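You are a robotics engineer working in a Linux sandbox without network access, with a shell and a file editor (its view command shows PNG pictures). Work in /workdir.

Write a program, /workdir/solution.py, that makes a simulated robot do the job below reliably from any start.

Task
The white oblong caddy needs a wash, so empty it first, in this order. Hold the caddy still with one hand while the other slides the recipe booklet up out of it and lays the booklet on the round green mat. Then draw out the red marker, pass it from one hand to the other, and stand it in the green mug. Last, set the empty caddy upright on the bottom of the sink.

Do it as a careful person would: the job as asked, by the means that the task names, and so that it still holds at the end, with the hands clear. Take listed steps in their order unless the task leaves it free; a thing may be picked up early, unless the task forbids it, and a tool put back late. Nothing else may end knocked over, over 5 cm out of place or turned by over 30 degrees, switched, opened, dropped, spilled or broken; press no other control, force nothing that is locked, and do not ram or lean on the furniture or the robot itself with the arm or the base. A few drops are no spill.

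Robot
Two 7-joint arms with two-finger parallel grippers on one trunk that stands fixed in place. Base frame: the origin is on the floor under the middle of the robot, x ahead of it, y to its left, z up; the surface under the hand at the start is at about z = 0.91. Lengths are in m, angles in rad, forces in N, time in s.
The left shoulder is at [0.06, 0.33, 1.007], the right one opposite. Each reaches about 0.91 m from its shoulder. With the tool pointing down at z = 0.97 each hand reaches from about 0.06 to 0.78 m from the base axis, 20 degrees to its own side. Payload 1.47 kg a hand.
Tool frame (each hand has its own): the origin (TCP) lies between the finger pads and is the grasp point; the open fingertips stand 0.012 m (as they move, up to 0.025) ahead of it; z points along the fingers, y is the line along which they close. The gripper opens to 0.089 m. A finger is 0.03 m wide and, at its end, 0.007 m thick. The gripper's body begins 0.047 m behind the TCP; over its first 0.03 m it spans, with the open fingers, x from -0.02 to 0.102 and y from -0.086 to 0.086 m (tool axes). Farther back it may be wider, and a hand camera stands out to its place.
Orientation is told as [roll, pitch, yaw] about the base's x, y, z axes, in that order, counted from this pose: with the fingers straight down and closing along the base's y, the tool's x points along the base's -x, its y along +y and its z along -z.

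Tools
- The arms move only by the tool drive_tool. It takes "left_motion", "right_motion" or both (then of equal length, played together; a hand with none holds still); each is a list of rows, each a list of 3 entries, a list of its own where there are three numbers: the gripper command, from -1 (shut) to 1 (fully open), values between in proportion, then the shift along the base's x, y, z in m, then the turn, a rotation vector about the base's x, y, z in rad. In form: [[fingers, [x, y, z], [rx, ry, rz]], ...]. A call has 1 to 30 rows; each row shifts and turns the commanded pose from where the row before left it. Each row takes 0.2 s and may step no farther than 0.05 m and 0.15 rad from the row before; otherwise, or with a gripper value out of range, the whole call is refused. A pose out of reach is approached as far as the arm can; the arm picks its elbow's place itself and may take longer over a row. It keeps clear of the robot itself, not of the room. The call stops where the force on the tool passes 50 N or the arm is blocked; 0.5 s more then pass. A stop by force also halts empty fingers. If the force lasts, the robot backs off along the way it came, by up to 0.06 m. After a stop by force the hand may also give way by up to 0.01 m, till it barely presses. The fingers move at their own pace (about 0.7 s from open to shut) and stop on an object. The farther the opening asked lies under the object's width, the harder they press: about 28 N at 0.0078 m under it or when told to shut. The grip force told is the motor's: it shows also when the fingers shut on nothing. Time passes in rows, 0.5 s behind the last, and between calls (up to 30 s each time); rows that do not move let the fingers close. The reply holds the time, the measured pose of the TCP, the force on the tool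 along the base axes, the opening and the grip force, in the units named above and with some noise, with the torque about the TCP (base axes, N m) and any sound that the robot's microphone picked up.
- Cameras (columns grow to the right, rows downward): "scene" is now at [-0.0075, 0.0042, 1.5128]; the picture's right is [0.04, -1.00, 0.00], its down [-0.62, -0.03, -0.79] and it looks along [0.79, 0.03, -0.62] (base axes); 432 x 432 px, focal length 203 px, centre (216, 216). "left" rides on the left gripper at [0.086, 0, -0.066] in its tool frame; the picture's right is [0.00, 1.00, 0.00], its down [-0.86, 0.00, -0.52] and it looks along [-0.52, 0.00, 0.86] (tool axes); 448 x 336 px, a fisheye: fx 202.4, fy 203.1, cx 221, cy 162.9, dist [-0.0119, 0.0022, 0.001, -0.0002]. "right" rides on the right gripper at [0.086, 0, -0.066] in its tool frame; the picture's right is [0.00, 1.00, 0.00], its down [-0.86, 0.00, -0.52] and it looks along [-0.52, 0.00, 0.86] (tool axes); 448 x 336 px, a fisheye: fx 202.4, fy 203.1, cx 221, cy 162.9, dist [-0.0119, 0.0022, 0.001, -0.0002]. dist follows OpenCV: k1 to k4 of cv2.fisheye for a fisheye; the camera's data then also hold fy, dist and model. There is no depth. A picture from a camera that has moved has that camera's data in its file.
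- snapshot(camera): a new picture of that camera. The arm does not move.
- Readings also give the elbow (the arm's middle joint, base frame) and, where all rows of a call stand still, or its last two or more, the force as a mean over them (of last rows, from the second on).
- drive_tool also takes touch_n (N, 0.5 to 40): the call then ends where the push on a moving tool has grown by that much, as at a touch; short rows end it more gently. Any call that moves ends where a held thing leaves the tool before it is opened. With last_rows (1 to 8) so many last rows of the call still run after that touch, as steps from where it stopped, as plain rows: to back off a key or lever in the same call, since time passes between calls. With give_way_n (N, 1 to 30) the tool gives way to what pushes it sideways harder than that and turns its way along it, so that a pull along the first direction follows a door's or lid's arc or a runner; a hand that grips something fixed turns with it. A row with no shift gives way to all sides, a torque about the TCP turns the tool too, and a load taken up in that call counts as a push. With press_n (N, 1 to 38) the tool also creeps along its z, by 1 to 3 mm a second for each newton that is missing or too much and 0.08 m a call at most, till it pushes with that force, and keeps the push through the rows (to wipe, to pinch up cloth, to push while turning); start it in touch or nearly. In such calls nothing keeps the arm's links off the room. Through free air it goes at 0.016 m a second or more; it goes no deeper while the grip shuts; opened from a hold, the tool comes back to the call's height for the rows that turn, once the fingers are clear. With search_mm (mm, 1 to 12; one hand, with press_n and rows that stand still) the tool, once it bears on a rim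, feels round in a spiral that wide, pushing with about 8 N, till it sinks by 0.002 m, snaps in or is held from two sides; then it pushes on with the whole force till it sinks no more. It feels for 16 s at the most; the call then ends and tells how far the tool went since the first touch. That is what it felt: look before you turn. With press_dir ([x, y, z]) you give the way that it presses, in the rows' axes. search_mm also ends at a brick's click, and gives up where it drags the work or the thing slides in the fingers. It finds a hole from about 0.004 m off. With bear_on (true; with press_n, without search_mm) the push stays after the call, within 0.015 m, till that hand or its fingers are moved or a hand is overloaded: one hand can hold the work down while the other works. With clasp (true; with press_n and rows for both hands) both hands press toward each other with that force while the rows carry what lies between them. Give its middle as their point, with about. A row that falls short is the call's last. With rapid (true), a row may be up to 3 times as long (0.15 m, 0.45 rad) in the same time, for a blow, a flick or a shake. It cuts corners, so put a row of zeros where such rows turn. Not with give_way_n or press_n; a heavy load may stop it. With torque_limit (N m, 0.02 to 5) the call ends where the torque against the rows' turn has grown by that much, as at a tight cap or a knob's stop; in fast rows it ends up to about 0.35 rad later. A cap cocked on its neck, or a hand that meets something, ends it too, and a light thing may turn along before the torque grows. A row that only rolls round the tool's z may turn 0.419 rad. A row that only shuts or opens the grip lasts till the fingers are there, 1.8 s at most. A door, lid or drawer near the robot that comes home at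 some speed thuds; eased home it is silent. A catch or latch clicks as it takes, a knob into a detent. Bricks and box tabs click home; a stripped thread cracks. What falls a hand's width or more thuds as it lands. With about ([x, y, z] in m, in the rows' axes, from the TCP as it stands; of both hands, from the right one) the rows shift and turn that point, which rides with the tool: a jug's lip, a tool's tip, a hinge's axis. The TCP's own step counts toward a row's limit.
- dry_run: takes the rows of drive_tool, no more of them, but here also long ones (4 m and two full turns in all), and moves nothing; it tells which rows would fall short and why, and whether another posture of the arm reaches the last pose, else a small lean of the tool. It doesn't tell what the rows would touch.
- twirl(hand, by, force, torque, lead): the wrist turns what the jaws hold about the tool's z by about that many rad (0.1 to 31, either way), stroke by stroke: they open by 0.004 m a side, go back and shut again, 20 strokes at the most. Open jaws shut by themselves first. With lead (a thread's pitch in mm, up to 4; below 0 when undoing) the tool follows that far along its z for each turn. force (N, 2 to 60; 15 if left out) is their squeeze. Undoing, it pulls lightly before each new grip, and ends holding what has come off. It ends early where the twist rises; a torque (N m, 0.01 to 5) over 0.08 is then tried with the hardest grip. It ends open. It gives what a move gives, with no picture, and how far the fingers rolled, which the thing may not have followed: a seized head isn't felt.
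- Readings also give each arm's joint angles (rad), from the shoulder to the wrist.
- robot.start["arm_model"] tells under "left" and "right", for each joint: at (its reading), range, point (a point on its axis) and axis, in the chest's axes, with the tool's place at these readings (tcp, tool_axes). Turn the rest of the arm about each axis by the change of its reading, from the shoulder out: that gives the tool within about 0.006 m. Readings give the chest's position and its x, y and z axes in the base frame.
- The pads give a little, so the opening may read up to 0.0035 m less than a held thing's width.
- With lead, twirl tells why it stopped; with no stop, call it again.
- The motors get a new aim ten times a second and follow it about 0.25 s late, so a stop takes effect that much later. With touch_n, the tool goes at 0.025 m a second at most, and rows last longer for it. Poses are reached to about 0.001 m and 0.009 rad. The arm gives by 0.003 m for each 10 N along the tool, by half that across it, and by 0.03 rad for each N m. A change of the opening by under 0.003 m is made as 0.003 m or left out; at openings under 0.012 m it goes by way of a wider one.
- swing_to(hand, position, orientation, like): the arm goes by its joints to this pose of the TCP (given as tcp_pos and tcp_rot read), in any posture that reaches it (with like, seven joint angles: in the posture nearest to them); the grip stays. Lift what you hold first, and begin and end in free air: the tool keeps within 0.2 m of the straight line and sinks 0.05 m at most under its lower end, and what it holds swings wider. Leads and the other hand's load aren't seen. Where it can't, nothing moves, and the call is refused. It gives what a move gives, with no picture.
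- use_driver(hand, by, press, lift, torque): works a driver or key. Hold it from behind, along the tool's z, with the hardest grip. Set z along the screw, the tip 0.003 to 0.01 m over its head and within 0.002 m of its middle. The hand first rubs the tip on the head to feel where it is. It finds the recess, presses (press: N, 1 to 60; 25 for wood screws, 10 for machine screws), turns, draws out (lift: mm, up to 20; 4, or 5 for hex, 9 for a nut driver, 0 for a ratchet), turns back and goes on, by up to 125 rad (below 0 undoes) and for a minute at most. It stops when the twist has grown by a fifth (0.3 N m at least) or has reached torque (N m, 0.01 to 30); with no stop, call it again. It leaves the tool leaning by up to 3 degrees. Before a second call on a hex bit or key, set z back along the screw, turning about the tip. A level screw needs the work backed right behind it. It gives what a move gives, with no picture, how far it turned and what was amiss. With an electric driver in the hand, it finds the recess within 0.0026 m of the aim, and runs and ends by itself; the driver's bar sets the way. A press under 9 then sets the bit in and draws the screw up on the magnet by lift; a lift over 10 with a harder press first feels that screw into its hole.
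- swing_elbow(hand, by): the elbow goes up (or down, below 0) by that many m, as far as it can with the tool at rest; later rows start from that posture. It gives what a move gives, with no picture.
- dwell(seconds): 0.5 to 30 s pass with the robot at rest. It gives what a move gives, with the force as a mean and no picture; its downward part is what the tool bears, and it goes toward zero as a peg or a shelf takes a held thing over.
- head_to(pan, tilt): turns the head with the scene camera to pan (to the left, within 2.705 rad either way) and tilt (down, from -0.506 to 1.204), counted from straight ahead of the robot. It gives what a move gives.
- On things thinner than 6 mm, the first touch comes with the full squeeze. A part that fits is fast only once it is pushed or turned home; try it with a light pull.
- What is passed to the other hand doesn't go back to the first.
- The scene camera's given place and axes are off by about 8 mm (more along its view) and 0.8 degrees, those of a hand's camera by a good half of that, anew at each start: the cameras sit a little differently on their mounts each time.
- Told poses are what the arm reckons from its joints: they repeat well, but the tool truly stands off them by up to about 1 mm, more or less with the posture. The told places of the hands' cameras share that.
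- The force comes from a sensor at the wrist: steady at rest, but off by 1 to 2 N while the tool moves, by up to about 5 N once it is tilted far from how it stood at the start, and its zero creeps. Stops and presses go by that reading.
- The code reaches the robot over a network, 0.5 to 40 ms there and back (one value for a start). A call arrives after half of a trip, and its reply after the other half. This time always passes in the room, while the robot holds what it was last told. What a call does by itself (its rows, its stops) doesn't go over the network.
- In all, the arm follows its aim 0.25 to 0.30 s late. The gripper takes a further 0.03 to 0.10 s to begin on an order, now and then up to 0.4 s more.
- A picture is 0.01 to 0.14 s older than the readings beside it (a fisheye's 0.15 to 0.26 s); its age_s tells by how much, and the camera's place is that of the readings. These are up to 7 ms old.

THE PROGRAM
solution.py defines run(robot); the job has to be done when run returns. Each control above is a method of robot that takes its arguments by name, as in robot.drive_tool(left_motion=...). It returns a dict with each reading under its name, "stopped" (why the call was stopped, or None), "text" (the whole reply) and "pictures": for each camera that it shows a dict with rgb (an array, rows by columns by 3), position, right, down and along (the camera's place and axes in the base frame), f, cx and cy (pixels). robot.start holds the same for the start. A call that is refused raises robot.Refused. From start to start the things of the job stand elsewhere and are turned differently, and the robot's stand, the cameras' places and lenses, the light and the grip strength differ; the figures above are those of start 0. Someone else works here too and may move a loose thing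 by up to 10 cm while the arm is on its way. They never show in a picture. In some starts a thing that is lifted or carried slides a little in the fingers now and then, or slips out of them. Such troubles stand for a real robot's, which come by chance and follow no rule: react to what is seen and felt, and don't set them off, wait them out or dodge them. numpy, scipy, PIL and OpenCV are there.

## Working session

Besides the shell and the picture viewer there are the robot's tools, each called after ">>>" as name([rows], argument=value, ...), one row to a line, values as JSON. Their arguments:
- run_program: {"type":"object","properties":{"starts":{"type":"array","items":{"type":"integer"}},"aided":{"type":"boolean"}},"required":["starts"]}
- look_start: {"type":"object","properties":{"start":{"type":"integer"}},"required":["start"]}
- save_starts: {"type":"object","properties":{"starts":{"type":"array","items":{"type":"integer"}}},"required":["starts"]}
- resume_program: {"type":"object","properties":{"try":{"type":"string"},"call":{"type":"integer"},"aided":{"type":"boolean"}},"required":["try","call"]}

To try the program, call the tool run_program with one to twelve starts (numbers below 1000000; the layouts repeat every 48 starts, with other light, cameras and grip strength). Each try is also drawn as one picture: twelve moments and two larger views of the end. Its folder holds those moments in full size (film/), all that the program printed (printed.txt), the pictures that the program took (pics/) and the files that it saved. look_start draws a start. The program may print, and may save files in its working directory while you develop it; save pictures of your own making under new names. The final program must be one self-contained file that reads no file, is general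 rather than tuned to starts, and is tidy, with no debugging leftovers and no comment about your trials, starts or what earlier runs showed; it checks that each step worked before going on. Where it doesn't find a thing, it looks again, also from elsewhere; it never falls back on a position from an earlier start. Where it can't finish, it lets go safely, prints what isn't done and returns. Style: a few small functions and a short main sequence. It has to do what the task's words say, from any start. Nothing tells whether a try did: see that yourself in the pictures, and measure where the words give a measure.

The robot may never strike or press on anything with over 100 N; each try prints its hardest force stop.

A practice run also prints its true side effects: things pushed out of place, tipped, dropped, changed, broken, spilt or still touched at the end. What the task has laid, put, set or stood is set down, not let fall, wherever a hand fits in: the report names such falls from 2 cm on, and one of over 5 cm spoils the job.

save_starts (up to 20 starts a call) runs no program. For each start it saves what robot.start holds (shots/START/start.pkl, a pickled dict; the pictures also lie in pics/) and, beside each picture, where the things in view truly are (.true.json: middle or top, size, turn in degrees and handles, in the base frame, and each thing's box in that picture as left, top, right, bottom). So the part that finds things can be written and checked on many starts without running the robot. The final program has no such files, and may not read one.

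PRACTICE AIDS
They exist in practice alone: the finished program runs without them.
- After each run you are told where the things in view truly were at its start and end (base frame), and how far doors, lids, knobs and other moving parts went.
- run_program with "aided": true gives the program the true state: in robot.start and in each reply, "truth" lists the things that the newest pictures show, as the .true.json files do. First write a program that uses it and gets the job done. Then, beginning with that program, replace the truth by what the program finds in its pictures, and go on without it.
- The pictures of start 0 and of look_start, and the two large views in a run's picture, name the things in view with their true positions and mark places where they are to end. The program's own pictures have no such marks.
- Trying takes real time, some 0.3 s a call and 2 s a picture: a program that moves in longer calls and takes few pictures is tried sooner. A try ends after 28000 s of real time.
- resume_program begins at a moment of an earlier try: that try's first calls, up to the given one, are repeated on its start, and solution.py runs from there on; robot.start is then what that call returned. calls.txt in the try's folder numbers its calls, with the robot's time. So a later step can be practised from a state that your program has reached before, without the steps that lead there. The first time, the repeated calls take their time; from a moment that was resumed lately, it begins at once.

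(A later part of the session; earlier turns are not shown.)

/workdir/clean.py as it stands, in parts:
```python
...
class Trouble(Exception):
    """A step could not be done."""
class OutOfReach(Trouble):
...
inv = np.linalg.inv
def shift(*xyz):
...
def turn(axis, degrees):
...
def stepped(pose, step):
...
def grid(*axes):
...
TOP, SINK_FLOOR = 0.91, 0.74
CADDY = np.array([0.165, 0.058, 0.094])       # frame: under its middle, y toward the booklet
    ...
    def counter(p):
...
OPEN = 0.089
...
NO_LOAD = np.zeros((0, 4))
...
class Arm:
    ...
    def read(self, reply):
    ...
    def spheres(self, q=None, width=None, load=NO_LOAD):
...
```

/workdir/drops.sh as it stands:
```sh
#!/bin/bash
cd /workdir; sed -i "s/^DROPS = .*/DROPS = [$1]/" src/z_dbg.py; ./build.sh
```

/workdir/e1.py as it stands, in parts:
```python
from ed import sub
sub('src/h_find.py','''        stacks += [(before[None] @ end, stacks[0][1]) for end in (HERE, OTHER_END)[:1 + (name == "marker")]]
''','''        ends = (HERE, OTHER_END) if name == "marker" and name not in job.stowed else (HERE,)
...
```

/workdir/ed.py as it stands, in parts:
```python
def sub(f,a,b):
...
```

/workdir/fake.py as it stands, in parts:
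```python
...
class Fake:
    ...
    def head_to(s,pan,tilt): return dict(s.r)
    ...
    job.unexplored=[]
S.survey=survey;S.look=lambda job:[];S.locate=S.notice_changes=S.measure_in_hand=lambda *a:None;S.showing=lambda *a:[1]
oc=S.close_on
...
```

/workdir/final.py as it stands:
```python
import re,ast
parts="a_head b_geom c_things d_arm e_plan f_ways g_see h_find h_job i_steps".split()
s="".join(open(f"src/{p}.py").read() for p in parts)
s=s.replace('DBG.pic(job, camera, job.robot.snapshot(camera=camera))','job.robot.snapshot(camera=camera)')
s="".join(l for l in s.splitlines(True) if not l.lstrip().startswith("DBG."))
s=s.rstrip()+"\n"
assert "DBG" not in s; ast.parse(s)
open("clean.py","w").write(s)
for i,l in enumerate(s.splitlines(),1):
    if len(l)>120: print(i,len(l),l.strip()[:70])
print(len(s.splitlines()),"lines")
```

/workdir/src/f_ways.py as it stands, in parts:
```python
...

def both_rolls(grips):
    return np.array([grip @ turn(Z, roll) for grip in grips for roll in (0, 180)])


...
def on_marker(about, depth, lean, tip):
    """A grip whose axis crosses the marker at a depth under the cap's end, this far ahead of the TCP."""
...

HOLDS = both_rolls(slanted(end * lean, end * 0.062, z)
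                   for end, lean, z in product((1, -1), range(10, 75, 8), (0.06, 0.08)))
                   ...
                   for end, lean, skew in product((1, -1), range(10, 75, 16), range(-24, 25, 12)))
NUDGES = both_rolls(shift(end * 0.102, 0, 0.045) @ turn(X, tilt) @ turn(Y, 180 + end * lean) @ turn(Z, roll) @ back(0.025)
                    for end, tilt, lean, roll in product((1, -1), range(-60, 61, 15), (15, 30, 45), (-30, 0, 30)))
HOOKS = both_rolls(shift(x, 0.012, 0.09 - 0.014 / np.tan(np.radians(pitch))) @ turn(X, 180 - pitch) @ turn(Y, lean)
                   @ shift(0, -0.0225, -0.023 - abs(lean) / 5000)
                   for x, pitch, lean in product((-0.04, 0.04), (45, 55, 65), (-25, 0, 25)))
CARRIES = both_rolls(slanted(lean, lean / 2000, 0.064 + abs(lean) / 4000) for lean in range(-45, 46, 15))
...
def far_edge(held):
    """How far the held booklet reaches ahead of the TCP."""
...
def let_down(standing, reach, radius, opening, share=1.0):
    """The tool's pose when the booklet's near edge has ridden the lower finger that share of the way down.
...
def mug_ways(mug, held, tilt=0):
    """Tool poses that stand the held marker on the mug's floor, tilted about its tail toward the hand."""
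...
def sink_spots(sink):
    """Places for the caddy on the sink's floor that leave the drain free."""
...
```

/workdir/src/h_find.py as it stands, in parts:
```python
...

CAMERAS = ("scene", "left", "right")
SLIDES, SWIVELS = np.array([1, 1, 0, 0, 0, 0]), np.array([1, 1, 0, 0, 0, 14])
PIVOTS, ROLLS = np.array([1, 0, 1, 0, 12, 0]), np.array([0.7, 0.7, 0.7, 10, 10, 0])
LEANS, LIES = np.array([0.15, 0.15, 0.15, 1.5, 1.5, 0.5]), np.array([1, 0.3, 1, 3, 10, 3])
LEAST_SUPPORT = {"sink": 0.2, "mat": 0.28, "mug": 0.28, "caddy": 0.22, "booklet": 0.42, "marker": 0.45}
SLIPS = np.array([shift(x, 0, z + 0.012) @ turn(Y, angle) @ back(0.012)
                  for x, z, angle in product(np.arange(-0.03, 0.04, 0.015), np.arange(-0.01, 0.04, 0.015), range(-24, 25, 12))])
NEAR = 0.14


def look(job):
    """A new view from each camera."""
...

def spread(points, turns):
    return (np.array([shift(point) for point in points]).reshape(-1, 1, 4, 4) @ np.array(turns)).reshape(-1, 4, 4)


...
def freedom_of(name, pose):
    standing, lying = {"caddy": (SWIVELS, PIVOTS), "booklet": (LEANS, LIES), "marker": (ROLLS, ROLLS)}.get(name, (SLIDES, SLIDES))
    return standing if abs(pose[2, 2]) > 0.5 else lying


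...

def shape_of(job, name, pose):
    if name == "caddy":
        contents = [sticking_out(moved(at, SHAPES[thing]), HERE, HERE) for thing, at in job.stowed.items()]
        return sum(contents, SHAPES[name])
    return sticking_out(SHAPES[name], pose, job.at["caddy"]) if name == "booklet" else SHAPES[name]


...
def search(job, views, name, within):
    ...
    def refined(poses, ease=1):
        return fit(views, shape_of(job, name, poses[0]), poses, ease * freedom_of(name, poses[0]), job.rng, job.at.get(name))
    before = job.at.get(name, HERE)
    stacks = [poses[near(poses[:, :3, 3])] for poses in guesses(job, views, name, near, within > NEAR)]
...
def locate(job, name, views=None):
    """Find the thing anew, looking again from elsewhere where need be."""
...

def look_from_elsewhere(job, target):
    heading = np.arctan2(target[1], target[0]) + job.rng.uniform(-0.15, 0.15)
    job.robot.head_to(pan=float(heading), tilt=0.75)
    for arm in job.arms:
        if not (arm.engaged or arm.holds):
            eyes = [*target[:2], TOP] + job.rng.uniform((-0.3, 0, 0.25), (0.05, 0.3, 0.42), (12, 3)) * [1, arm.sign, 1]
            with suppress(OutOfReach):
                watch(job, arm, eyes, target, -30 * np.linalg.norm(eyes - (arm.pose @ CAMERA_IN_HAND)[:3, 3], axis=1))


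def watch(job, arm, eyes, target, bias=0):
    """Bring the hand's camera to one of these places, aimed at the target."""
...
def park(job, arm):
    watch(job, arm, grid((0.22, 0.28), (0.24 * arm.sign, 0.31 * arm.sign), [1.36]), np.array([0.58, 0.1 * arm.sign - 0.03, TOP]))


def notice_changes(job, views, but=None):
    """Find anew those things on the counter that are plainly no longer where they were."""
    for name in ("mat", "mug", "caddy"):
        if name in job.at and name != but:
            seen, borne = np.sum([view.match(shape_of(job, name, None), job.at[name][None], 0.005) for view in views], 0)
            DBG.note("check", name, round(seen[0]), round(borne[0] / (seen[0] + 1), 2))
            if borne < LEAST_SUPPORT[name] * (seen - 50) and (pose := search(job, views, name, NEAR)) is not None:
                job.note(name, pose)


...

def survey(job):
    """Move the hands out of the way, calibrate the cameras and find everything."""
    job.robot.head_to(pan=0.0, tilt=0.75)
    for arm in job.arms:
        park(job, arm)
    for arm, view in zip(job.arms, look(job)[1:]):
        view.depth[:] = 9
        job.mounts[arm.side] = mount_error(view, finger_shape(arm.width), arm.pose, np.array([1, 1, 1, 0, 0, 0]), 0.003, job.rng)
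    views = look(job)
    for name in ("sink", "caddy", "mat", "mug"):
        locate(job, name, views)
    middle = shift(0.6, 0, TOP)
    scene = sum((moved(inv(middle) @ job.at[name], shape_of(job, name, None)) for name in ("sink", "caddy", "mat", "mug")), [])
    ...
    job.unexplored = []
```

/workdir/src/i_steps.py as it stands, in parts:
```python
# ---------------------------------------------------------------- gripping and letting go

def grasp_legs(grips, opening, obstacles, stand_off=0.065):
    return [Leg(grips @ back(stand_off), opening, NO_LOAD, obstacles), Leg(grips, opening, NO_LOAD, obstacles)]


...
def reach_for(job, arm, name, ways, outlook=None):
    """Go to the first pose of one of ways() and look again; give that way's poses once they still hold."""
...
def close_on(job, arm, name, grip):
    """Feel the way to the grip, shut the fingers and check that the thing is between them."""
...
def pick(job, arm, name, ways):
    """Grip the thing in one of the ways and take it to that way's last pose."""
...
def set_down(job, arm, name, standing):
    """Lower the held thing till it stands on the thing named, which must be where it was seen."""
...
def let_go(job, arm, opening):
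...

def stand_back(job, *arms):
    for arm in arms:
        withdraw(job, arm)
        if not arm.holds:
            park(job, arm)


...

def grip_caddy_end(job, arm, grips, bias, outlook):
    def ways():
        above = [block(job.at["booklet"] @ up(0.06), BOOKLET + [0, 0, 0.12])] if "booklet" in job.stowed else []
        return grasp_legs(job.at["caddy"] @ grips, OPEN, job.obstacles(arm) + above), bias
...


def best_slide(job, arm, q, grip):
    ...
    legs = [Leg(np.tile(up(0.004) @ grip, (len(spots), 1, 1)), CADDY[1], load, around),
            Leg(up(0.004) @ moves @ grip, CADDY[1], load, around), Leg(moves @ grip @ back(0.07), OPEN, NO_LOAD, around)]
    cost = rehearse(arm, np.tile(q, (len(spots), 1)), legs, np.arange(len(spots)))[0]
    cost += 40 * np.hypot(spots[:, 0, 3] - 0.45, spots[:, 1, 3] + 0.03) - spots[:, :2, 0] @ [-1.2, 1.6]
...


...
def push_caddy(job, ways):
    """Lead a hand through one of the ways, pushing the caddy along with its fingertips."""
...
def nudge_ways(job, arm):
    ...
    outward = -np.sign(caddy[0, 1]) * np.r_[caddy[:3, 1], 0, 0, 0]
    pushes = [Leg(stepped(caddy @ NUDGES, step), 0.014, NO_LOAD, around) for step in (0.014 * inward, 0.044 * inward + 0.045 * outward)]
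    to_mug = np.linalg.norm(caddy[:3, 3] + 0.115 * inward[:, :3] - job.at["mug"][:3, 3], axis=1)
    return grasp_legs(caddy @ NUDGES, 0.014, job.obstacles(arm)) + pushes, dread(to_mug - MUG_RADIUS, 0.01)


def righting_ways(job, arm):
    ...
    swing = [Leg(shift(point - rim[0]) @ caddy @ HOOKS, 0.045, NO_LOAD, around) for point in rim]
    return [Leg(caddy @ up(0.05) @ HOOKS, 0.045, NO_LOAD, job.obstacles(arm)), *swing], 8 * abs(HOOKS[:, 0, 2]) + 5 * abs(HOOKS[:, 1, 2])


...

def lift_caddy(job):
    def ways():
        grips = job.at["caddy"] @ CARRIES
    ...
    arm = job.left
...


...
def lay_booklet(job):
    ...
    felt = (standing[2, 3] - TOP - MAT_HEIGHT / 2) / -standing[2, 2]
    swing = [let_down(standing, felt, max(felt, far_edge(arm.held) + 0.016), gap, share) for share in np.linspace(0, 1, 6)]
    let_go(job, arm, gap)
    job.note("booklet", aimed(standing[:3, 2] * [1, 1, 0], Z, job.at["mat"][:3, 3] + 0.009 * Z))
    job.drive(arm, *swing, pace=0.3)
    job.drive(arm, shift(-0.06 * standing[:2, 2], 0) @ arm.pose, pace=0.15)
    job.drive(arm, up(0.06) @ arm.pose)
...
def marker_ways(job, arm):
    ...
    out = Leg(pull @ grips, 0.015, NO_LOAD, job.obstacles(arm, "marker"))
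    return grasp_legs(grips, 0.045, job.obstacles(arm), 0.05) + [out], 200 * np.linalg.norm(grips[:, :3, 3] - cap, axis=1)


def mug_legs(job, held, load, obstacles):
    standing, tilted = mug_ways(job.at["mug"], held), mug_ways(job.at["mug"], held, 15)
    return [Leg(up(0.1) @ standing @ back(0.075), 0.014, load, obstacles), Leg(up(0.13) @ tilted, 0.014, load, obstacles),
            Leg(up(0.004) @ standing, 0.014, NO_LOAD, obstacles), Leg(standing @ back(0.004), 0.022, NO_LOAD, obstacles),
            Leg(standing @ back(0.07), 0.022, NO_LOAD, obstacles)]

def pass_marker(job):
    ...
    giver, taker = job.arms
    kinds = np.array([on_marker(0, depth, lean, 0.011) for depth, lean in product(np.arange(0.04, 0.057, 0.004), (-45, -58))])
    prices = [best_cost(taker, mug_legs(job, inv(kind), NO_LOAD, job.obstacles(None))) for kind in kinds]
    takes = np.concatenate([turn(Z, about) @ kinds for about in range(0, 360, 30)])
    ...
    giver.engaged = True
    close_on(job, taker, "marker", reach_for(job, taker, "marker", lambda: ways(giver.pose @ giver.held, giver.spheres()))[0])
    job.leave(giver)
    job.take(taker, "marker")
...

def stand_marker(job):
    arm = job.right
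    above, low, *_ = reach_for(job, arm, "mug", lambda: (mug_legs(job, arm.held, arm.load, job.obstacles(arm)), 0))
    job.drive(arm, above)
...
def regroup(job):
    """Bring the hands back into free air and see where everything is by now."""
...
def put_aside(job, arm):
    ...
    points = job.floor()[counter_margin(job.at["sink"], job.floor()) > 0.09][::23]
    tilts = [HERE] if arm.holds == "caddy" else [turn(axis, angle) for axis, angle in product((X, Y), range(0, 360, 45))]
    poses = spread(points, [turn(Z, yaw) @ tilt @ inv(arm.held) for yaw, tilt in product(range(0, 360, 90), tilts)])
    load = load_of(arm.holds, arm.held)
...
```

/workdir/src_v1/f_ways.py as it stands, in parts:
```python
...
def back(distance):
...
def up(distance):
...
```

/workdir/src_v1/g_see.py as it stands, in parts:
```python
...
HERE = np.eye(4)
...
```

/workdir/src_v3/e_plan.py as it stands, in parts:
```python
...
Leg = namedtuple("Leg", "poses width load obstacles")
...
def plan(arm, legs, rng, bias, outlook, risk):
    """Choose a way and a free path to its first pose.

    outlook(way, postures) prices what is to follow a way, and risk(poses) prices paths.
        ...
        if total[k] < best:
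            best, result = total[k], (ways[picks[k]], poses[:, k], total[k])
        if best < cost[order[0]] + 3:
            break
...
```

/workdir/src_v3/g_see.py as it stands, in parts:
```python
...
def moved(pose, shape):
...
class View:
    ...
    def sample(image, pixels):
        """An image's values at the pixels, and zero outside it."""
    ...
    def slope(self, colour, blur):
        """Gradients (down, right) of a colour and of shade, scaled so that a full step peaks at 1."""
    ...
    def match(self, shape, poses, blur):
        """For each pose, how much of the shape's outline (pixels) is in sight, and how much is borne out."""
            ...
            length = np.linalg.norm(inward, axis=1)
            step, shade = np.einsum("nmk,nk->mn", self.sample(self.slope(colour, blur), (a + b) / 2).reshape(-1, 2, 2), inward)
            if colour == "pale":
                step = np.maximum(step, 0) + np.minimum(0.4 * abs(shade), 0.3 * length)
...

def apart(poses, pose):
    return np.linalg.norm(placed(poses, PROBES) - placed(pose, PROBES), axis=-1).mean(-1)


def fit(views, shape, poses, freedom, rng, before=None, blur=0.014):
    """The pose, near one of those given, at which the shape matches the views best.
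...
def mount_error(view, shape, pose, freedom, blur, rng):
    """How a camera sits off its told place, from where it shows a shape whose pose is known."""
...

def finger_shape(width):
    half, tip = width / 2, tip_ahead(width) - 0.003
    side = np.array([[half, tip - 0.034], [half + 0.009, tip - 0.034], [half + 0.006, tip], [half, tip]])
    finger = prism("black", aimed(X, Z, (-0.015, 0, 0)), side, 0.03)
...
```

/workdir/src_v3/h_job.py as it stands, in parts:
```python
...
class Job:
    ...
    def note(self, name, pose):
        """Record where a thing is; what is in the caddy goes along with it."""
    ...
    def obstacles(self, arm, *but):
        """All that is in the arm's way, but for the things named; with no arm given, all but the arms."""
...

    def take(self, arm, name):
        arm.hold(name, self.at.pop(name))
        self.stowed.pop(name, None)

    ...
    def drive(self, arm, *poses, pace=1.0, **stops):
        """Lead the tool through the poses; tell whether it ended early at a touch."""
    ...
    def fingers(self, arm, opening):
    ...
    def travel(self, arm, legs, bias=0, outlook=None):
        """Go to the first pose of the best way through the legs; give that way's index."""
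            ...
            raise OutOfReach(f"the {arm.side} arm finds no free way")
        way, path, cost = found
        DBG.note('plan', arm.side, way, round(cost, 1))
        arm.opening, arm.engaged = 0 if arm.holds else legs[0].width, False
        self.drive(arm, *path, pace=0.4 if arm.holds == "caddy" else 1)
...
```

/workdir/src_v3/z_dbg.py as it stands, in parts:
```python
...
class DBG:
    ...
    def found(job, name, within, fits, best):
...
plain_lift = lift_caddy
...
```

```bash
cd /workdir; cat > /tmp/e.py <<'EOF'
from ed import sub
f='src/f_ways.py'
sub(f,'''NUDGES = both_rolls(shift(end * 0.102, 0, 0.045) @ turn(X, tilt) @ turn(Y, 180 + end * lean) @ turn(Z, roll) @ back(0.025)
''','''NUDGES = both_rolls(shift(end * 0.102, 0, 0.045) @ turn(X, tilt) @ turn(Y, 180 + end * lean)
                    @ turn(Z, roll) @ back(0.025)
''')
sub(f,'''HOLDS = both_rolls(''','''# Tool poses in the thing's own frame.
HOLDS = both_rolls(''')
sub(f,'''def both_rolls(grips):
''','''def both_rolls(grips):
    """Each grip, and the same with the fingers swapped."""
''')
f='src/g_see.py'
sub(f,'''            step, shade = np.einsum("nmk,nk->mn", self.sample(self.slope(colour, blur), (a + b) / 2).reshape(-1, 2, 2), inward)
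''','''            slopes = self.sample(self.slope(colour, blur), (a + b) / 2).reshape(-1, 2, 2)
            step, shade = np.einsum("nmk,nk->mn", slopes, inward)
''')
sub(f,'''def apart(poses, pose):
''','''def apart(poses, pose):
    """A distance between poses that counts both shift and turn."""
''')
sub(f,'''def finger_shape(width):
''','''def finger_shape(width):
    """The two black fingertips, in the tool frame."""
''')
f='src/h_find.py'
sub(f,'''SLIDES, SWIVELS = np.array([1, 1, 0, 0, 0, 0]), np.array([1, 1, 0, 0, 0, 14])
PIVOTS, ROLLS = np.array([1, 0, 1, 0, 12, 0]), np.array([0.7, 0.7, 0.7, 10, 10, 0])
LEANS, LIES = np.array([0.15, 0.15, 0.15, 1.5, 1.5, 0.5]), np.array([1, 0.3, 1, 3, 10, 3])
''','''NEAR = 0.14                                   # how far from its last place a thing is looked for first
''')
sub(f,'''SLIPS = np.array([shift(x, 0, z + 0.012) @ turn(Y, angle) @ back(0.012)
                  for x, z, angle in product(np.arange(-0.03, 0.04, 0.015), np.arange(-0.01, 0.04, 0.015), range(-24, 25, 12))])
NEAR = 0.14
''','''
# How freely a thing may shift and turn along its own axes.
SLIDES, SWIVELS, FLOATS = np.array([[1, 1, 0, 0, 0, 0], [1, 1, 0, 0, 0, 14], [1, 1, 1, 0, 0, 0]])
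PIVOTS, ROLLS, WOBBLES = np.array([[1, 0, 1, 0, 12, 0], [0.7, 0.7, 0.7, 10, 10, 0], [1, 1, 1, 2, 2, 2]])
LEANS, LIES = np.array([[0.15, 0.15, 0.15, 1.5, 1.5, 0.5], [1, 0.3, 1, 3, 10, 3]])
STANDING_OR_LYING = {"caddy": (SWIVELS, PIVOTS), "booklet": (LEANS, LIES), "marker": (ROLLS, ROLLS)}

# How a held thing may have moved between the fingers.
SLIPS = np.array([shift(x, 0, z) @ turn(Y, angle) @ back(0.012) for x, z, angle
                  in product(np.arange(-0.03, 0.04, 0.015), np.arange(0.002, 0.05, 0.015), range(-24, 25, 12))])
''')
sub(f,'''    standing, lying = {"caddy": (SWIVELS, PIVOTS), "booklet": (LEANS, LIES), "marker": (ROLLS, ROLLS)}.get(name, (SLIDES, SLIDES))
''','''    standing, lying = STANDING_OR_LYING.get(name, (SLIDES, SLIDES))
''')
sub(f,'''        return fit(views, shape_of(job, name, poses[0]), poses, ease * freedom_of(name, poses[0]), job.rng, job.at.get(name))
''','''        freedom = ease * freedom_of(name, poses[0])
        return fit(views, shape_of(job, name, poses[0]), poses, freedom, job.rng, job.at.get(name))

''')
sub(f,'''    watch(job, arm, grid((0.22, 0.28), (0.24 * arm.sign, 0.31 * arm.sign), [1.36]), np.array([0.58, 0.1 * arm.sign - 0.03, TOP]))
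''','''    """Raise the hand to its own side, from where its camera overlooks the counter."""
    eyes = grid((0.22, 0.28), (0.24 * arm.sign, 0.31 * arm.sign), [1.36])
    watch(job, arm, eyes, np.array([0.58, 0.1 * arm.sign - 0.03, TOP]))
''')
sub(f,'''            seen, borne = np.sum([view.match(shape_of(job, name, None), job.at[name][None], 0.005) for view in views], 0)
''','''            shape = shape_of(job, name)
            seen, borne = np.sum([view.match(shape, job.at[name][None], 0.005) for view in views], 0)
''')
sub(f,'''def shape_of(job, name, pose):
''','''def shape_of(job, name, pose=HERE):
    """What can be seen of a thing: the caddy along with its contents, the booklet without its hidden part."""
''')
sub(f,'''def spread(points, turns):
''','''def spread(points, turns):
    """Each of the turns at each of the points."""
''')
sub(f,'''def look_from_elsewhere(job, target):
''','''def look_from_elsewhere(job, target):
    """Turn the head to the target, and bring the free hands' cameras to new places round it."""
''')
s=open(f).read();a=s.index('def survey(')
s=s[:a]+'''def calibrate_hands(job):
    """Learn how the hands' cameras sit from where they show the fingers."""
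    for arm, view in zip(job.arms, look(job)[1:]):
        view.depth[:] = 9
        error = mount_error(view, finger_shape(arm.width), arm.pose, FLOATS, 0.003, job.rng)
        job.mounts[arm.side] = job.mounts[arm.side] @ error


def calibrate_head(job, view):
    """Learn how the head's camera sits from where it shows the things that have been found."""
    middle = shift(0.6, 0, TOP)
    scene = sum((moved(inv(middle) @ job.at[name], shape_of(job, name)) for name in LANDMARKS), [])
    job.mounts["scene"] = job.mounts["scene"] @ mount_error(view, scene, middle, WOBBLES, 0.01, job.rng)


def survey(job):
    """Move the hands out of the way, calibrate the cameras and find everything."""
    job.robot.head_to(pan=0.0, tilt=0.75)
    for arm in job.arms:
        park(job, arm)
    calibrate_hands(job)
    views = look(job)
    for name in LANDMARKS:
        locate(job, name, views)
    calibrate_head(job, views[0])
    job.unexplored = []


'''
s=s.replace('''CAMERAS = ("scene", "left", "right")
''','''CAMERAS = ("scene", "left", "right")
LANDMARKS = ("sink", "caddy", "mat", "mug")
''')
open(f,'w').write(s)
f='src/h_job.py'
sub(f,'''        way, path, cost = found
        DBG.note('plan', arm.side, way, round(cost, 1))
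''','''        way, path = found
        DBG.note('plan', arm.side, way, round(DBG.cost, 1))
''')
sub(f,'''    def take(self, arm, name):
''','''    def take(self, arm, name):
        """Record that the hand carries the thing."""
''')
f='src/e_plan.py'
sub(f,'''poses[:, k], total[k])
''','''poses[:, k])
            DBG.cost = best
''')
sub(f,'''    """Choose a way and a free path to its first pose.
''','''    """Choose a way and a free path to its first pose; None if there is none.
''')
f='src/i_steps.py'
sub(f,'''            Leg(up(0.004) @ moves @ grip, CADDY[1], load, around), Leg(moves''','''            Leg(up(0.004) @ moves @ grip, CADDY[1], load, around),
            Leg(moves''')
sub(f,'''    pushes = [Leg(stepped(caddy @ NUDGES, step), 0.014, NO_LOAD, around) for step in''','''    pushes = [Leg(stepped(caddy @ NUDGES, step), 0.014, NO_LOAD, around)
              for step in''')
sub(f,'''    return [Leg(caddy @ up(0.05) @ HOOKS, 0.045, NO_LOAD, job.obstacles(arm)), *swing], 8''','''    before = Leg(caddy @ up(0.05) @ HOOKS, 0.045, NO_LOAD, job.obstacles(arm))
    return [before, *swing], 8''')
s=open(f).read();a=s.index('def lift_caddy(');b=s.index('# ------------',a)
s=s[:a]+'''def lift_caddy(job, arm):
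    def ways():
        grips = job.at["caddy"] @ CARRIES
        lift = Leg(up(0.045) @ grips, CADDY[1], NO_LOAD, job.obstacles(arm, "caddy"))
        return grasp_legs(grips, OPEN, job.obstacles(arm)) + [lift], 2 * abs(CARRIES[:, 0, 2])

    if job.at["caddy"][2, 2] < 0.5:
        push_caddy(job, righting_ways)
        regroup(job)
    pick(job, arm, "caddy", ways)


def lower_into_sink(job, arm):
    standing, around = sink_spots(job.at["sink"]) @ inv(arm.held), job.obstacles(arm)
    down = [Leg(up(height) @ standing, CADDY[1], arm.load, around) for height in (0.22, 0.04)]
    out = [Leg(up(height) @ standing, 0.08, NO_LOAD, around) for height in (0, 0.21)]
    way = job.travel(arm, down + out)
    arm.engaged = True
    set_down(job, arm, "sink", standing[way])
    let_go(job, arm, 0.08)
    job.drive(arm, out[1].poses[way], pace=0.6)
    arm.engaged = False


def caddy_to_sink(job):
    if not job.left.holds:
        lift_caddy(job, job.left)
    lower_into_sink(job, job.left)
    locate(job, "caddy")
    park(job, job.left)
    if job.at["caddy"][2, 3] > SINK_FLOOR + 0.02 or job.at["caddy"][2, 2] < 0.5:
        raise Trouble("the caddy does not stand in the sink")


'''+s[b:]
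open(f,'w').write(s)
sub(f,'''    swing = [let_down(standing, felt, max(felt, far_edge(arm.held) + 0.016), gap, share) for share in np.linspace(0, 1, 6)]
''','''    radius = max(felt, far_edge(arm.held) + 0.016)
''')
sub(f,'''    job.drive(arm, *swing, pace=0.3)
''','''    job.drive(arm, *[let_down(standing, felt, radius, gap, share) for share in np.linspace(0, 1, 6)], pace=0.3)
''')
sub(f,'''    return grasp_legs(grips, 0.045, job.obstacles(arm), 0.05) + [out], 200 * np.linalg.norm(grips[:, :3, 3] - cap, axis=1)
''','''    from_cap = np.linalg.norm(grips[:, :3, 3] - cap, axis=1)
    return grasp_legs(grips, 0.045, job.obstacles(arm), 0.05) + [out], 200 * from_cap
''')
sub(f,'''    standing, tilted = mug_ways(job.at["mug"], held), mug_ways(job.at["mug"], held, 15)
    return [Leg(up(0.1) @ standing @ back(0.075), 0.014, load, obstacles), Leg(up(0.13) @ tilted, 0.014, load, obstacles),
            Leg(up(0.004) @ standing, 0.014, NO_LOAD, obstacles), Leg(standing @ back(0.004), 0.022, NO_LOAD, obstacles),
''','''    """Toward the mug, over it, down into it, and away with open fingers."""
    standing, tilted = mug_ways(job.at["mug"], held), mug_ways(job.at["mug"], held, 15)
    return [Leg(up(0.1) @ standing @ back(0.075), 0.014, load, obstacles),
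            Leg(up(0.13) @ tilted, 0.014, load, obstacles),
            Leg(up(0.004) @ standing, 0.014, NO_LOAD, obstacles),
            Leg(standing @ back(0.004), 0.022, NO_LOAD, obstacles),
''')
sub(f,'''on_marker(0, depth, lean, 0.011) for depth, lean in product(''','''on_marker(0, depth, lean, 0.011)
                      for depth, lean in product(''')
sub(f,'''    close_on(job, taker, "marker", reach_for(job, taker, "marker", lambda: ways(giver.pose @ giver.held, giver.spheres()))[0])
''','''    grip, _ = reach_for(job, taker, "marker", lambda: ways(giver.pose @ giver.held, giver.spheres()))
    close_on(job, taker, "marker", grip)
''')
sub(f,'''    tilts = [HERE] if arm.holds == "caddy" else [turn(axis, angle) for axis, angle in product((X, Y), range(0, 360, 45))]
''','''    angles = [0] if arm.holds == "caddy" else range(0, 360, 45)
    tilts = [turn(axis, angle) for axis, angle in product((X, Y), angles)]
''')
sub(f,'''def grasp_legs(grips, opening, obstacles, stand_off=0.065):
''','''def grasp_legs(grips, opening, obstacles, stand_off=0.065):
    """From a little way off, straight along the fingers to the grips."""
''')
sub(f,'''def grip_caddy_end(job, arm, grips, bias, outlook):
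''','''def grip_caddy_end(job, arm, grips, bias, outlook):
    """Shut the fingers on an end of the caddy, keeping out of the booklet's way up."""
''')
sub(f,'''def stand_back(job, *arms):
''','''def stand_back(job, *arms):
    """Withdraw the hands, and park those that are empty."""
''')
sub(f,'''def stand_marker(job):
''','''def stand_marker(job):
    """Lower the marker onto the mug's floor and let go of it."""
''')
f='src/z_dbg.py'
sub(f,'''def lift_caddy(job):
    plain_lift(job)''','''def lift_caddy(job, arm):
    plain_lift(job, arm)''')
EOF
python3 - < /tmp/e.py; ./build.sh; python3 final.py; sed -i 's/S.measure_in_hand=/S.measure_in_hands=/' fake.py; python3 fake.py 1 5 2>&1 | grep -v "^ *[0-9]" | tail -30
```

```text
1394 lines
   # ways 84 84 0.8
   # plan right 3 1.1
   # ways 76 76 0.6
   # plan left 16 1.1
   # booklet off [0.    0.    0.009]
   # ways 11 11 4.6
   # plan left 2 4.8
   # reach marker 0.0001 [1.88029544]
   # ways 69 47 11.7
   # plan left 64 14.6
   # ways 25 25 12.3
   # plan right 3 14.2
   # reach marker 0.0001 [7.31907578]
   # passz 1.11
   # ways 81 81 0.8
   # plan left 16 0.9
   # ways 17 17 5.7
   # plan right 12 8.2
   # reach mug 0.0001 [5.42519874]
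   # ways 85 85 0.8
   # plan right 24 1.1
   # red over mug 0.0
   # ways 17 17 1.8
   # plan left 7 2.2
   # reach caddy 0.0001 [1.03303097]
   # ways 129 129 2.1
   # plan left 105 3.5
   # ways 80 80 0.8
   # plan left 24 1.0
took 36.2 sim 130
```

>>> run_program(starts=[202,203,204,205,206,207,209,210,211,212,213,214], aided=true)

```text
start 202: the program ran to its end; ended at 262 s after 106 calls; force stops 0; side effects: none; picture: runs/020_start202/film.png
truly, at the start (base frame, m): white recipe caddy middle [0.476, -0.157, 0.957], turned 112.0 degrees; recipe booklet middle [0.459, -0.177, 1.017], turned 112.0 degrees; green trivet top [0.531, -0.35, 0.916], turned 90.0 degrees; mug top [0.718, -0.375, 0.917], turned -115.0 degrees; sink bowl inside top [0.602, 0.325, 0.74], turned -90.0 degrees; marker cap middle [0.469, -0.098, 1.012], turned 112.0 degrees; silicone trivet middle [0.531, -0.35, 0.913], turned 90.0 degrees
truly, at the end (base frame, m): white recipe caddy middle [0.559, 0.242, 0.787], turned 151.0 degrees; recipe booklet middle [0.535, -0.339, 0.919], turned -45.0 degrees; green trivet top [0.531, -0.35, 0.916], turned 90.0 degrees; red marker middle [0.726, -0.388, 0.967], turned 59.0 degrees; mug top [0.718, -0.375, 0.917], turned -115.0 degrees; sink bowl inside top [0.602, 0.325, 0.74], turned -90.0 degrees; silicone trivet middle [0.531, -0.35, 0.913], turned 90.0 degrees; tap spout middle [0.759, 0.325, 1.182], turned to 0.0 degrees (shut 0.0, open 60.0)
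truly, parts that move: tap spout turns from 0 (shut) to 60 (open) degrees: 0 at the start, 0 to 0 on the way, 0 at the end; tap lever turns from 0 (shut) to 40 (open) degrees: -0 at the start, -0 to -0 on the way, -0 at the end; right sink counter sink cupboard door turns from 0 (shut) to 94 (open) degrees: 0 at the start, 0 to 0 on the way, 0 at the end

start 203: the program ran to its end; ended at 241 s after 105 calls; force stops 0; side effects: none; picture: runs/020_start203/film.png
truly, at the start (base frame, m): white recipe caddy middle [0.561, 0.011, 0.957], turned -118.0 degrees; recipe booklet middle [0.587, 0.01, 1.017], turned -118.0 degrees; green trivet top [0.637, -0.25, 0.916], turned 90.0 degrees; sink bowl inside top [0.702, 0.425, 0.74], turned -90.0 degrees; marker cap middle [0.521, -0.033, 1.012], turned -118.0 degrees
truly, at the end (base frame, m): white recipe caddy middle [0.658, 0.343, 0.787], turned -60.0 degrees; recipe booklet middle [0.645, -0.236, 0.919], turned 168.0 degrees; green trivet top [0.637, -0.25, 0.916], turned 90.0 degrees; mug top [0.706, 0.034, 0.917], turned 26.0 degrees; sink bowl inside top [0.702, 0.425, 0.74], turned -90.0 degrees
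truly, parts that move: tap lever turns from 0 (shut) to 40 (open) degrees: -0 at the start, -0 to -0 on the way, -0 at the end; tap spout turns from 0 (shut) to 60 (open) degrees: 0 at the start, 0 to 0 on the way, 0 at the end; right sink counter sink cupboard door turns from 0 (shut) to 94 (open) degrees: 0 at the start, 0 to 0 on the way, 0 at the end

start 204: the program ran to its end; ended at 324 s after 129 calls; force stops 0; side effects: none; picture: runs/020_start204/film.png
truly, at the start (base frame, m): white recipe caddy middle [0.734, -0.147, 0.957], turned 8.0 degrees; recipe booklet middle [0.719, -0.125, 1.017], turned 8.0 degrees; green trivet top [0.545, -0.3, 0.916], turned 90.0 degrees; red marker middle [0.762, -0.158, 0.962], turned 8.0 degrees; mug top [0.834, -0.288, 0.917], turned 88.0 degrees; sink bowl inside top [0.602, 0.375, 0.74], turned -90.0 degrees; silicone trivet middle [0.545, -0.3, 0.913], turned 90.0 degrees
truly, at the end (base frame, m): white recipe caddy middle [0.553, 0.258, 0.787], turned 90.0 degrees; recipe booklet middle [0.548, -0.297, 0.919], turned 15.0 degrees; green trivet top [0.545, -0.3, 0.916], turned 90.0 degrees; mug top [0.834, -0.288, 0.917], turned 88.0 degrees; sink bowl inside top [0.602, 0.375, 0.74], turned -90.0 degrees; silicone trivet middle [0.545, -0.3, 0.913], turned 90.0 degrees
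truly, parts that move: tap spout turns from 0 (shut) to 60 (open) degrees: 0 at the start, 0 to 0 on the way, 0 at the end; tap lever turns from 0 (shut) to 40 (open) degrees: -0 at the start, -0 to -0 on the way, -0 at the end; right sink counter sink cupboard door turns from 0 (shut) to 94 (open) degrees: 0 at the start, 0 to 0 on the way, 0 at the end
Trying again: the right arm finds no free way
Trying again: the left arm finds no free way

start 205: the program ran to its end; ended at 234 s after 104 calls; force stops 0; side effects: none; picture: runs/020_start205/film.png
truly, at the start (base frame, m): white recipe caddy middle [0.414, -0.04, 0.957], turned -164.0 degrees; recipe booklet middle [0.432, -0.059, 1.017], turned -164.0 degrees; green trivet top [0.534, -0.35, 0.916], turned 90.0 degrees; mug top [0.723, -0.013, 0.917], turned 87.0 degrees; sink bowl inside top [0.652, 0.325, 0.74], turned -90.0 degrees; marker cap middle [0.354, -0.042, 1.012], turned -164.0 degrees; silicone trivet middle [0.534, -0.35, 0.913], turned 90.0 degrees
truly, at the end (base frame, m): white recipe caddy middle [0.604, 0.436, 0.787], turned -90.0 degrees; recipe booklet middle [0.532, -0.344, 0.919], turned -165.0 degrees; green trivet top [0.534, -0.35, 0.916], turned 90.0 degrees; mug top [0.723, -0.013, 0.917], turned 87.0 degrees; sink bowl inside top [0.652, 0.325, 0.74], turned -90.0 degrees; silicone trivet middle [0.534, -0.35, 0.913], turned 90.0 degrees
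truly, parts that move: tap spout turns from 0 (shut) to 60 (open) degrees: 0 at the start, 0 to 0 on the way, 0 at the end; tap lever turns from 0 (shut) to 40 (open) degrees: -0 at the start, -0 to -0 on the way, -0 at the end; left sink counter sink cupboard door turns from 0 (shut) to 94 (open) degrees: 0 at the start, 0 to 0 on the way, 0 at the end

start 206: the program ran to its end; ended at 248 s after 105 calls; force stops 0; side effects: none; picture: runs/020_start206/film.png
truly, at the start (base frame, m): white recipe caddy middle [0.424, 0.081, 0.957], turned 10.0 degrees; recipe booklet middle [0.408, 0.102, 1.017], turned 10.0 degrees; green trivet top [0.5, -0.282, 0.916], turned 90.0 degrees; red marker middle [0.452, 0.071, 0.962], turned 10.0 degrees; mug top [0.619, 0.059, 0.917], turned -119.0 degrees; sink bowl inside top [0.652, 0.425, 0.74], turned -90.0 degrees; marker cap middle [0.483, 0.077, 1.012], turned 10.0 degrees; silicone trivet middle [0.5, -0.282, 0.913], turned 90.0 degrees
truly, at the end (base frame, m): white recipe caddy middle [0.603, 0.306, 0.787], turned 90.0 degrees; recipe booklet middle [0.498, -0.277, 0.919], turned -4.0 degrees; green trivet top [0.5, -0.282, 0.916], turned 90.0 degrees; mug top [0.619, 0.059, 0.917], turned -119.0 degrees; sink bowl inside top [0.652, 0.425, 0.74], turned -90.0 degrees; silicone trivet middle [0.5, -0.282, 0.913], turned 90.0 degrees; marker cap middle [0.617, 0.055, 1.027], turned -106.0 degrees
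truly, parts that move: tap spout turns from 0 (shut) to 60 (open) degrees: 0 at the start, 0 to 0 on the way, 0 at the end; tap lever turns from 0 (shut) to 40 (open) degrees: -0 at the start, -0 to -0 on the way, -0 at the end; right sink counter sink cupboard door turns from 0 (shut) to 94 (open) degrees: 0 at the start, 0 to 0 on the way, 0 at the end

start 207: the program ran to its end; ended at 264 s after 105 calls; force stops 0; side effects: none; picture: runs/020_start207/film.png
truly, at the start (base frame, m): white recipe caddy middle [0.53, -0.015, 0.957], turned 160.0 degrees; recipe booklet middle [0.533, -0.041, 1.017], turned 160.0 degrees; green trivet top [0.592, -0.35, 0.916], turned 90.0 degrees; mug top [0.769, -0.093, 0.917], turned -177.0 degrees; sink bowl inside top [0.602, 0.325, 0.74], turned -90.0 degrees; marker cap middle [0.481, 0.019, 1.012], turned 160.0 degrees; tap spout middle [0.759, 0.325, 1.182], turned to 0.0 degrees (shut 0.0, open 60.0)
truly, at the end (base frame, m): white recipe caddy middle [0.558, 0.245, 0.787], turned 135.0 degrees; recipe booklet middle [0.591, -0.337, 0.919], turned -9.0 degrees; green trivet top [0.592, -0.35, 0.916], turned 90.0 degrees; mug top [0.769, -0.093, 0.917], turned -177.0 degrees; sink bowl inside top [0.602, 0.325, 0.74], turned -90.0 degrees; tap spout middle [0.759, 0.325, 1.182], turned to 0.0 degrees (shut 0.0, open 60.0)
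truly, parts that move: tap spout turns from 0 (shut) to 60 (open) degrees: 0 at the start, 0 to 0 on the way, 0 at the end; tap lever turns from 0 (shut) to 40 (open) degrees: -0 at the start, -0 to -0 on the way, -0 at the end; right sink counter sink cupboard door turns from 0 (shut) to 94 (open) degrees: 0 at the start, 0 to 0 on the way, 0 at the end

start 209: the program ran to its end; ended at 317 s after 127 calls; force stops 0; side effects: none; picture: runs/020_start209/film.png
truly, at the start (base frame, m): white recipe caddy middle [0.668, -0.107, 0.957], turned 118.0 degrees; recipe booklet middle [0.653, -0.129, 1.017], turned 118.0 degrees; green trivet top [0.75, -0.3, 0.916], turned 90.0 degrees; mug top [0.916, -0.323, 0.917], turned -15.0 degrees; sink bowl inside top [0.702, 0.375, 0.74], turned -90.0 degrees; marker cap middle [0.653, -0.049, 1.012], turned 119.0 degrees
truly, at the end (base frame, m): white recipe caddy middle [0.663, 0.293, 0.787], turned 165.0 degrees; recipe booklet middle [0.756, -0.281, 0.919], turned -19.0 degrees; green trivet top [0.75, -0.3, 0.916], turned 90.0 degrees; mug top [0.916, -0.323, 0.917], turned -15.0 degrees; sink bowl inside top [0.702, 0.375, 0.74], turned -90.0 degrees
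truly, parts that move: tap lever turns from 0 (shut) to 40 (open) degrees: -0 at the start, -0 to -0 on the way, -0 at the end; tap spout turns from 0 (shut) to 60 (open) degrees: 0 at the start, 0 to 0 on the way, 0 at the end; right sink counter sink cupboard door turns from 0 (shut) to 94 (open) degrees: 0 at the start, 0 to 0 on the way, 0 at the end
Trying again: the left arm finds no free way

start 210: the program ran to its end; ended at 250 s after 105 calls; force stops 0; side effects: none; picture: runs/020_start210/film.png
truly, at the start (base frame, m): white recipe caddy middle [0.447, -0.059, 0.957], turned 122.0 degrees; recipe booklet middle [0.433, -0.081, 1.017], turned 122.0 degrees; green trivet top [0.606, -0.35, 0.916], turned 90.0 degrees; mug top [0.692, -0.14, 0.917], turned -136.0 degrees; sink bowl inside top [0.652, 0.325, 0.74], turned -90.0 degrees; marker cap middle [0.429, -0.002, 1.012], turned 122.0 degrees
truly, at the end (base frame, m): white recipe caddy middle [0.608, 0.242, 0.787], turned 165.0 degrees; recipe booklet middle [0.604, -0.338, 0.919], turned 11.0 degrees; green trivet top [0.606, -0.35, 0.916], turned 90.0 degrees; sink bowl inside top [0.652, 0.325, 0.74], turned -90.0 degrees
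truly, parts that move: tap spout turns from 0 (shut) to 60 (open) degrees: 0 at the start, 0 to 0 on the way, 0 at the end; tap lever turns from 0 (shut) to 40 (open) degrees: -0 at the start, -0 to -0 on the way, -0 at the end; right sink counter sink cupboard door turns from 0 (shut) to 94 (open) degrees: 0 at the start, 0 to 0 on the way, 0 at the end

start 211: the program ran to its end; ended at 250 s after 103 calls; force stops 0; side effects: none; picture: runs/020_start211/film.png
truly, at the start (base frame, m): white recipe caddy middle [0.459, 0.005, 0.957], turned -122.0 degrees; recipe booklet middle [0.485, 0.003, 1.017], turned -122.0 degrees; green trivet top [0.631, -0.3, 0.916], turned 90.0 degrees; mug top [0.865, -0.186, 0.917], turned -138.0 degrees; sink bowl inside top [0.652, 0.375, 0.74], turned -90.0 degrees; marker cap middle [0.416, -0.036, 1.012], turned -122.0 degrees; silicone trivet middle [0.631, -0.3, 0.913], turned 90.0 degrees
truly, at the end (base frame, m): white recipe caddy middle [0.607, 0.295, 0.787], turned -30.0 degrees; recipe booklet middle [0.634, -0.292, 0.919], turned 165.0 degrees; green trivet top [0.631, -0.3, 0.916], turned 90.0 degrees; mug top [0.865, -0.186, 0.917], turned -138.0 degrees; sink bowl inside top [0.652, 0.375, 0.74], turned -90.0 degrees
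truly, parts that move: tap spout turns from 0 (shut) to 60 (open) degrees: 0 at the start, 0 to 0 on the way, 0 at the end; tap lever turns from 0 (shut) to 40 (open) degrees: -0 at the start, -0 to -0 on the way, -0 at the end; right sink counter sink cupboard door turns from 0 (shut) to 94 (open) degrees: 0 at the start, 0 to 0 on the way, 0 at the end

start 212: the program ran to its end; ended at 255 s after 103 calls; force stops 0; side effects: none; picture: runs/020_start212/film.png
truly, at the start (base frame, m): white recipe caddy middle [0.5, -0.05, 0.957], turned -109.0 degrees; recipe booklet middle [0.526, -0.046, 1.017], turned -109.0 degrees; green trivet top [0.533, -0.25, 0.916], turned 90.0 degrees; mug top [0.85, -0.051, 0.917], turned -97.0 degrees; sink bowl inside top [0.602, 0.425, 0.74], turned -90.0 degrees; marker cap middle [0.467, -0.099, 1.012], turned -109.0 degrees
truly, at the end (base frame, m): white recipe caddy middle [0.558, 0.346, 0.787], turned -15.0 degrees; recipe booklet middle [0.532, -0.243, 0.919], turned -120.0 degrees; green trivet top [0.533, -0.25, 0.916], turned 90.0 degrees; mug top [0.85, -0.051, 0.917], turned -97.0 degrees; sink bowl inside top [0.602, 0.425, 0.74], turned -90.0 degrees; silicone trivet middle [0.533, -0.25, 0.913], turned 90.0 degrees
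truly, parts that move: tap lever turns from 0 (shut) to 40 (open) degrees: -0 at the start, -0 to -0 on the way, -0 at the end; tap spout turns from 0 (shut) to 60 (open) degrees: 0 at the start, 0 to 0 on the way, 0 at the end; right sink counter sink cupboard door turns from 0 (shut) to 94 (open) degrees: 0 at the start, 0 to 0 on the way, 0 at the end

start 213: the program ran to its end; ended at 254 s after 106 calls; force stops 0; side effects: none; picture: runs/020_start213/film.png
truly, at the start (base frame, m): white recipe caddy middle [0.402, -0.118, 0.957], turned -7.0 degrees; recipe booklet middle [0.393, -0.093, 1.017], turned -7.0 degrees; green trivet top [0.357, -0.3, 0.916], turned 90.0 degrees; red marker middle [0.426, -0.136, 0.962], turned -7.0 degrees; mug top [0.645, -0.154, 0.917], turned -39.0 degrees; sink bowl inside top [0.602, 0.375, 0.74], turned -90.0 degrees; marker cap middle [0.458, -0.14, 1.012], turned -7.0 degrees; silicone trivet middle [0.357, -0.3, 0.913], turned 90.0 degrees; mug middle [0.659, -0.165, 0.957], turned -39.0 degrees
truly, at the end (base frame, m): white recipe caddy middle [0.555, 0.298, 0.787], turned 135.0 degrees; recipe booklet middle [0.361, -0.298, 0.919], turned 179.0 degrees; green trivet top [0.357, -0.3, 0.916], turned 90.0 degrees; red marker middle [0.654, -0.143, 0.967], turned -43.0 degrees; sink bowl inside top [0.602, 0.375, 0.74], turned -90.0 degrees; silicone trivet middle [0.357, -0.3, 0.913], turned 90.0 degrees; tap spout middle [0.759, 0.375, 1.182], turned to 0.0 degrees (shut 0.0, open 60.0); marker cap middle [0.664, -0.126, 1.022], turned -43.0 degrees
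truly, parts that move: tap spout turns from 0 (shut) to 60 (open) degrees: 0 at the start, 0 to 0 on the way, 0 at the end; tap lever turns from 0 (shut) to 40 (open) degrees: -0 at the start, -0 to -0 on the way, -0 at the end; right sink counter sink cupboard door turns from 0 (shut) to 94 (open) degrees: 0 at the start, 0 to 0 on the way, 0 at the end

start 214: the program ran to its end; ended at 252 s after 109 calls; force stops 0; side effects: none; picture: runs/020_start214/film.png
truly, at the start (base frame, m): white recipe caddy middle [0.438, -0.116, 0.957], turned -144.0 degrees; recipe booklet middle [0.462, -0.128, 1.017], turned -144.0 degrees; green trivet top [0.558, -0.3, 0.916], turned 90.0 degrees; sink bowl inside top [0.652, 0.375, 0.74], turned -90.0 degrees; marker cap middle [0.383, -0.138, 1.012], turned -144.0 degrees; silicone trivet middle [0.558, -0.3, 0.913], turned 90.0 degrees; mug middle [0.658, 0.038, 0.957], turned 1.0 degrees
truly, at the end (base frame, m): white recipe caddy middle [0.605, 0.486, 0.787], turned -90.0 degrees; recipe booklet middle [0.562, -0.291, 0.919], turned 150.0 degrees; green trivet top [0.558, -0.3, 0.916], turned 90.0 degrees; sink bowl inside top [0.652, 0.375, 0.74], turned -90.0 degrees; silicone trivet middle [0.558, -0.3, 0.913], turned 90.0 degrees
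truly, parts that move: tap spout turns from 0 (shut) to 60 (open) degrees: 0 at the start, 0 to 0 on the way, 0 at the end; tap lever turns from 0 (shut) to 40 (open) degrees: -0 at the start, -0 to -0 on the way, -0 at the end; left sink counter sink cupboard door turns from 0 (shut) to 94 (open) degrees: 0 at the start, 0 to 0 on the way, 0 at the end
```

```bash
cd /workdir; python3 summ.py 020 | cut -c1-200
```

```text
020_start202 plans r12 l16 r15 r9 | -4 off10 1 red2.7 0
020_start203 plans r10 l15 r14 r10 | 0 off17 -1 red3.0 0
020_start204 plans l17 r16 r11 | -5 off9 3 red2.6 9
     L3 TROUBLE the right arm finds no free way  <66.1 r n=13  p=[0.6889, -0.1227, 1.2441] w=0.0059 F=[0.1, -0.6, -1.1] q=[0.6, 0.5, -0.4, 0.8, 0.0, 1.4, 0.1]>
     L4 found marker 0.14 33:0.32 52:0.69 35:0.33 33:0.31 [ 0.801 -0.179  0.91 ] err [  -6.  -25. -121.   66.]
     L7 TROUBLE the left arm finds no free way  <114.8 l n=2  p=[0.3232, 0.233, 1.2958] w=0.0889 F=[-0.3, -0.1, -0.2] q=[0.4, -0.8, 0.1, 1.9, -0.3, 1.6, 2.1]>
     L9 MOVED white recipe caddy [0.734, -0.147, 0.957] 8.0 -> [0.442, -0.052, 0.957] 37.0
     L9 166.1 l n=26  p=[0.3837, -0.095, 0.9921] w=0.0581 F=[3.9, 0.1, 9.8] 
020_start205 plans r11 l15 r14 | -6 off11 2 red3.0 0
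020_start206 plans r10 l15 r14 | -6 off7 0 red3.0 0
020_start207 plans r10 l14 r14 r11 | -4 off14 -1 red2.7 0
020_start209 plans r10 l17 r16 r11 | -6 off17 0 red1.9 0
     L1 TROUBLE the left arm finds no free way  <6.9 r n=5  p=[0.3128, -0.222, 1.3065] w=0.0887 F=[0.1, -0.1, -0.2] q=[1.3, -0.6, -0.4, 1.5, -0.2, 2.0, -2.5]>
     L3 MOVED white recipe caddy [0.669, -0.107, 0.957] 118.0 -> [0.479, -0.049, 0.957] 118.0
020_start210 plans r10 l16 r14 r10 | -5 off8 1 red3.0 0
020_start211 plans r10 l15 r15 r11 | -3 off12 1 red2.4 0
020_start212 plans r10 l18 r18 r15 | -5 off7 0 red2.9 0
020_start213 plans r28 l16 r14 r9 | -5 off6 1 red3.0 3
020_start214 plans r11 l14 r14 | -4 off5 3 red3.0 0
     L11 MOVED white recipe caddy [0.438, -0.115, 0.957] -143.0 -> [0.508, -0.095, 0.957] -144.0
```

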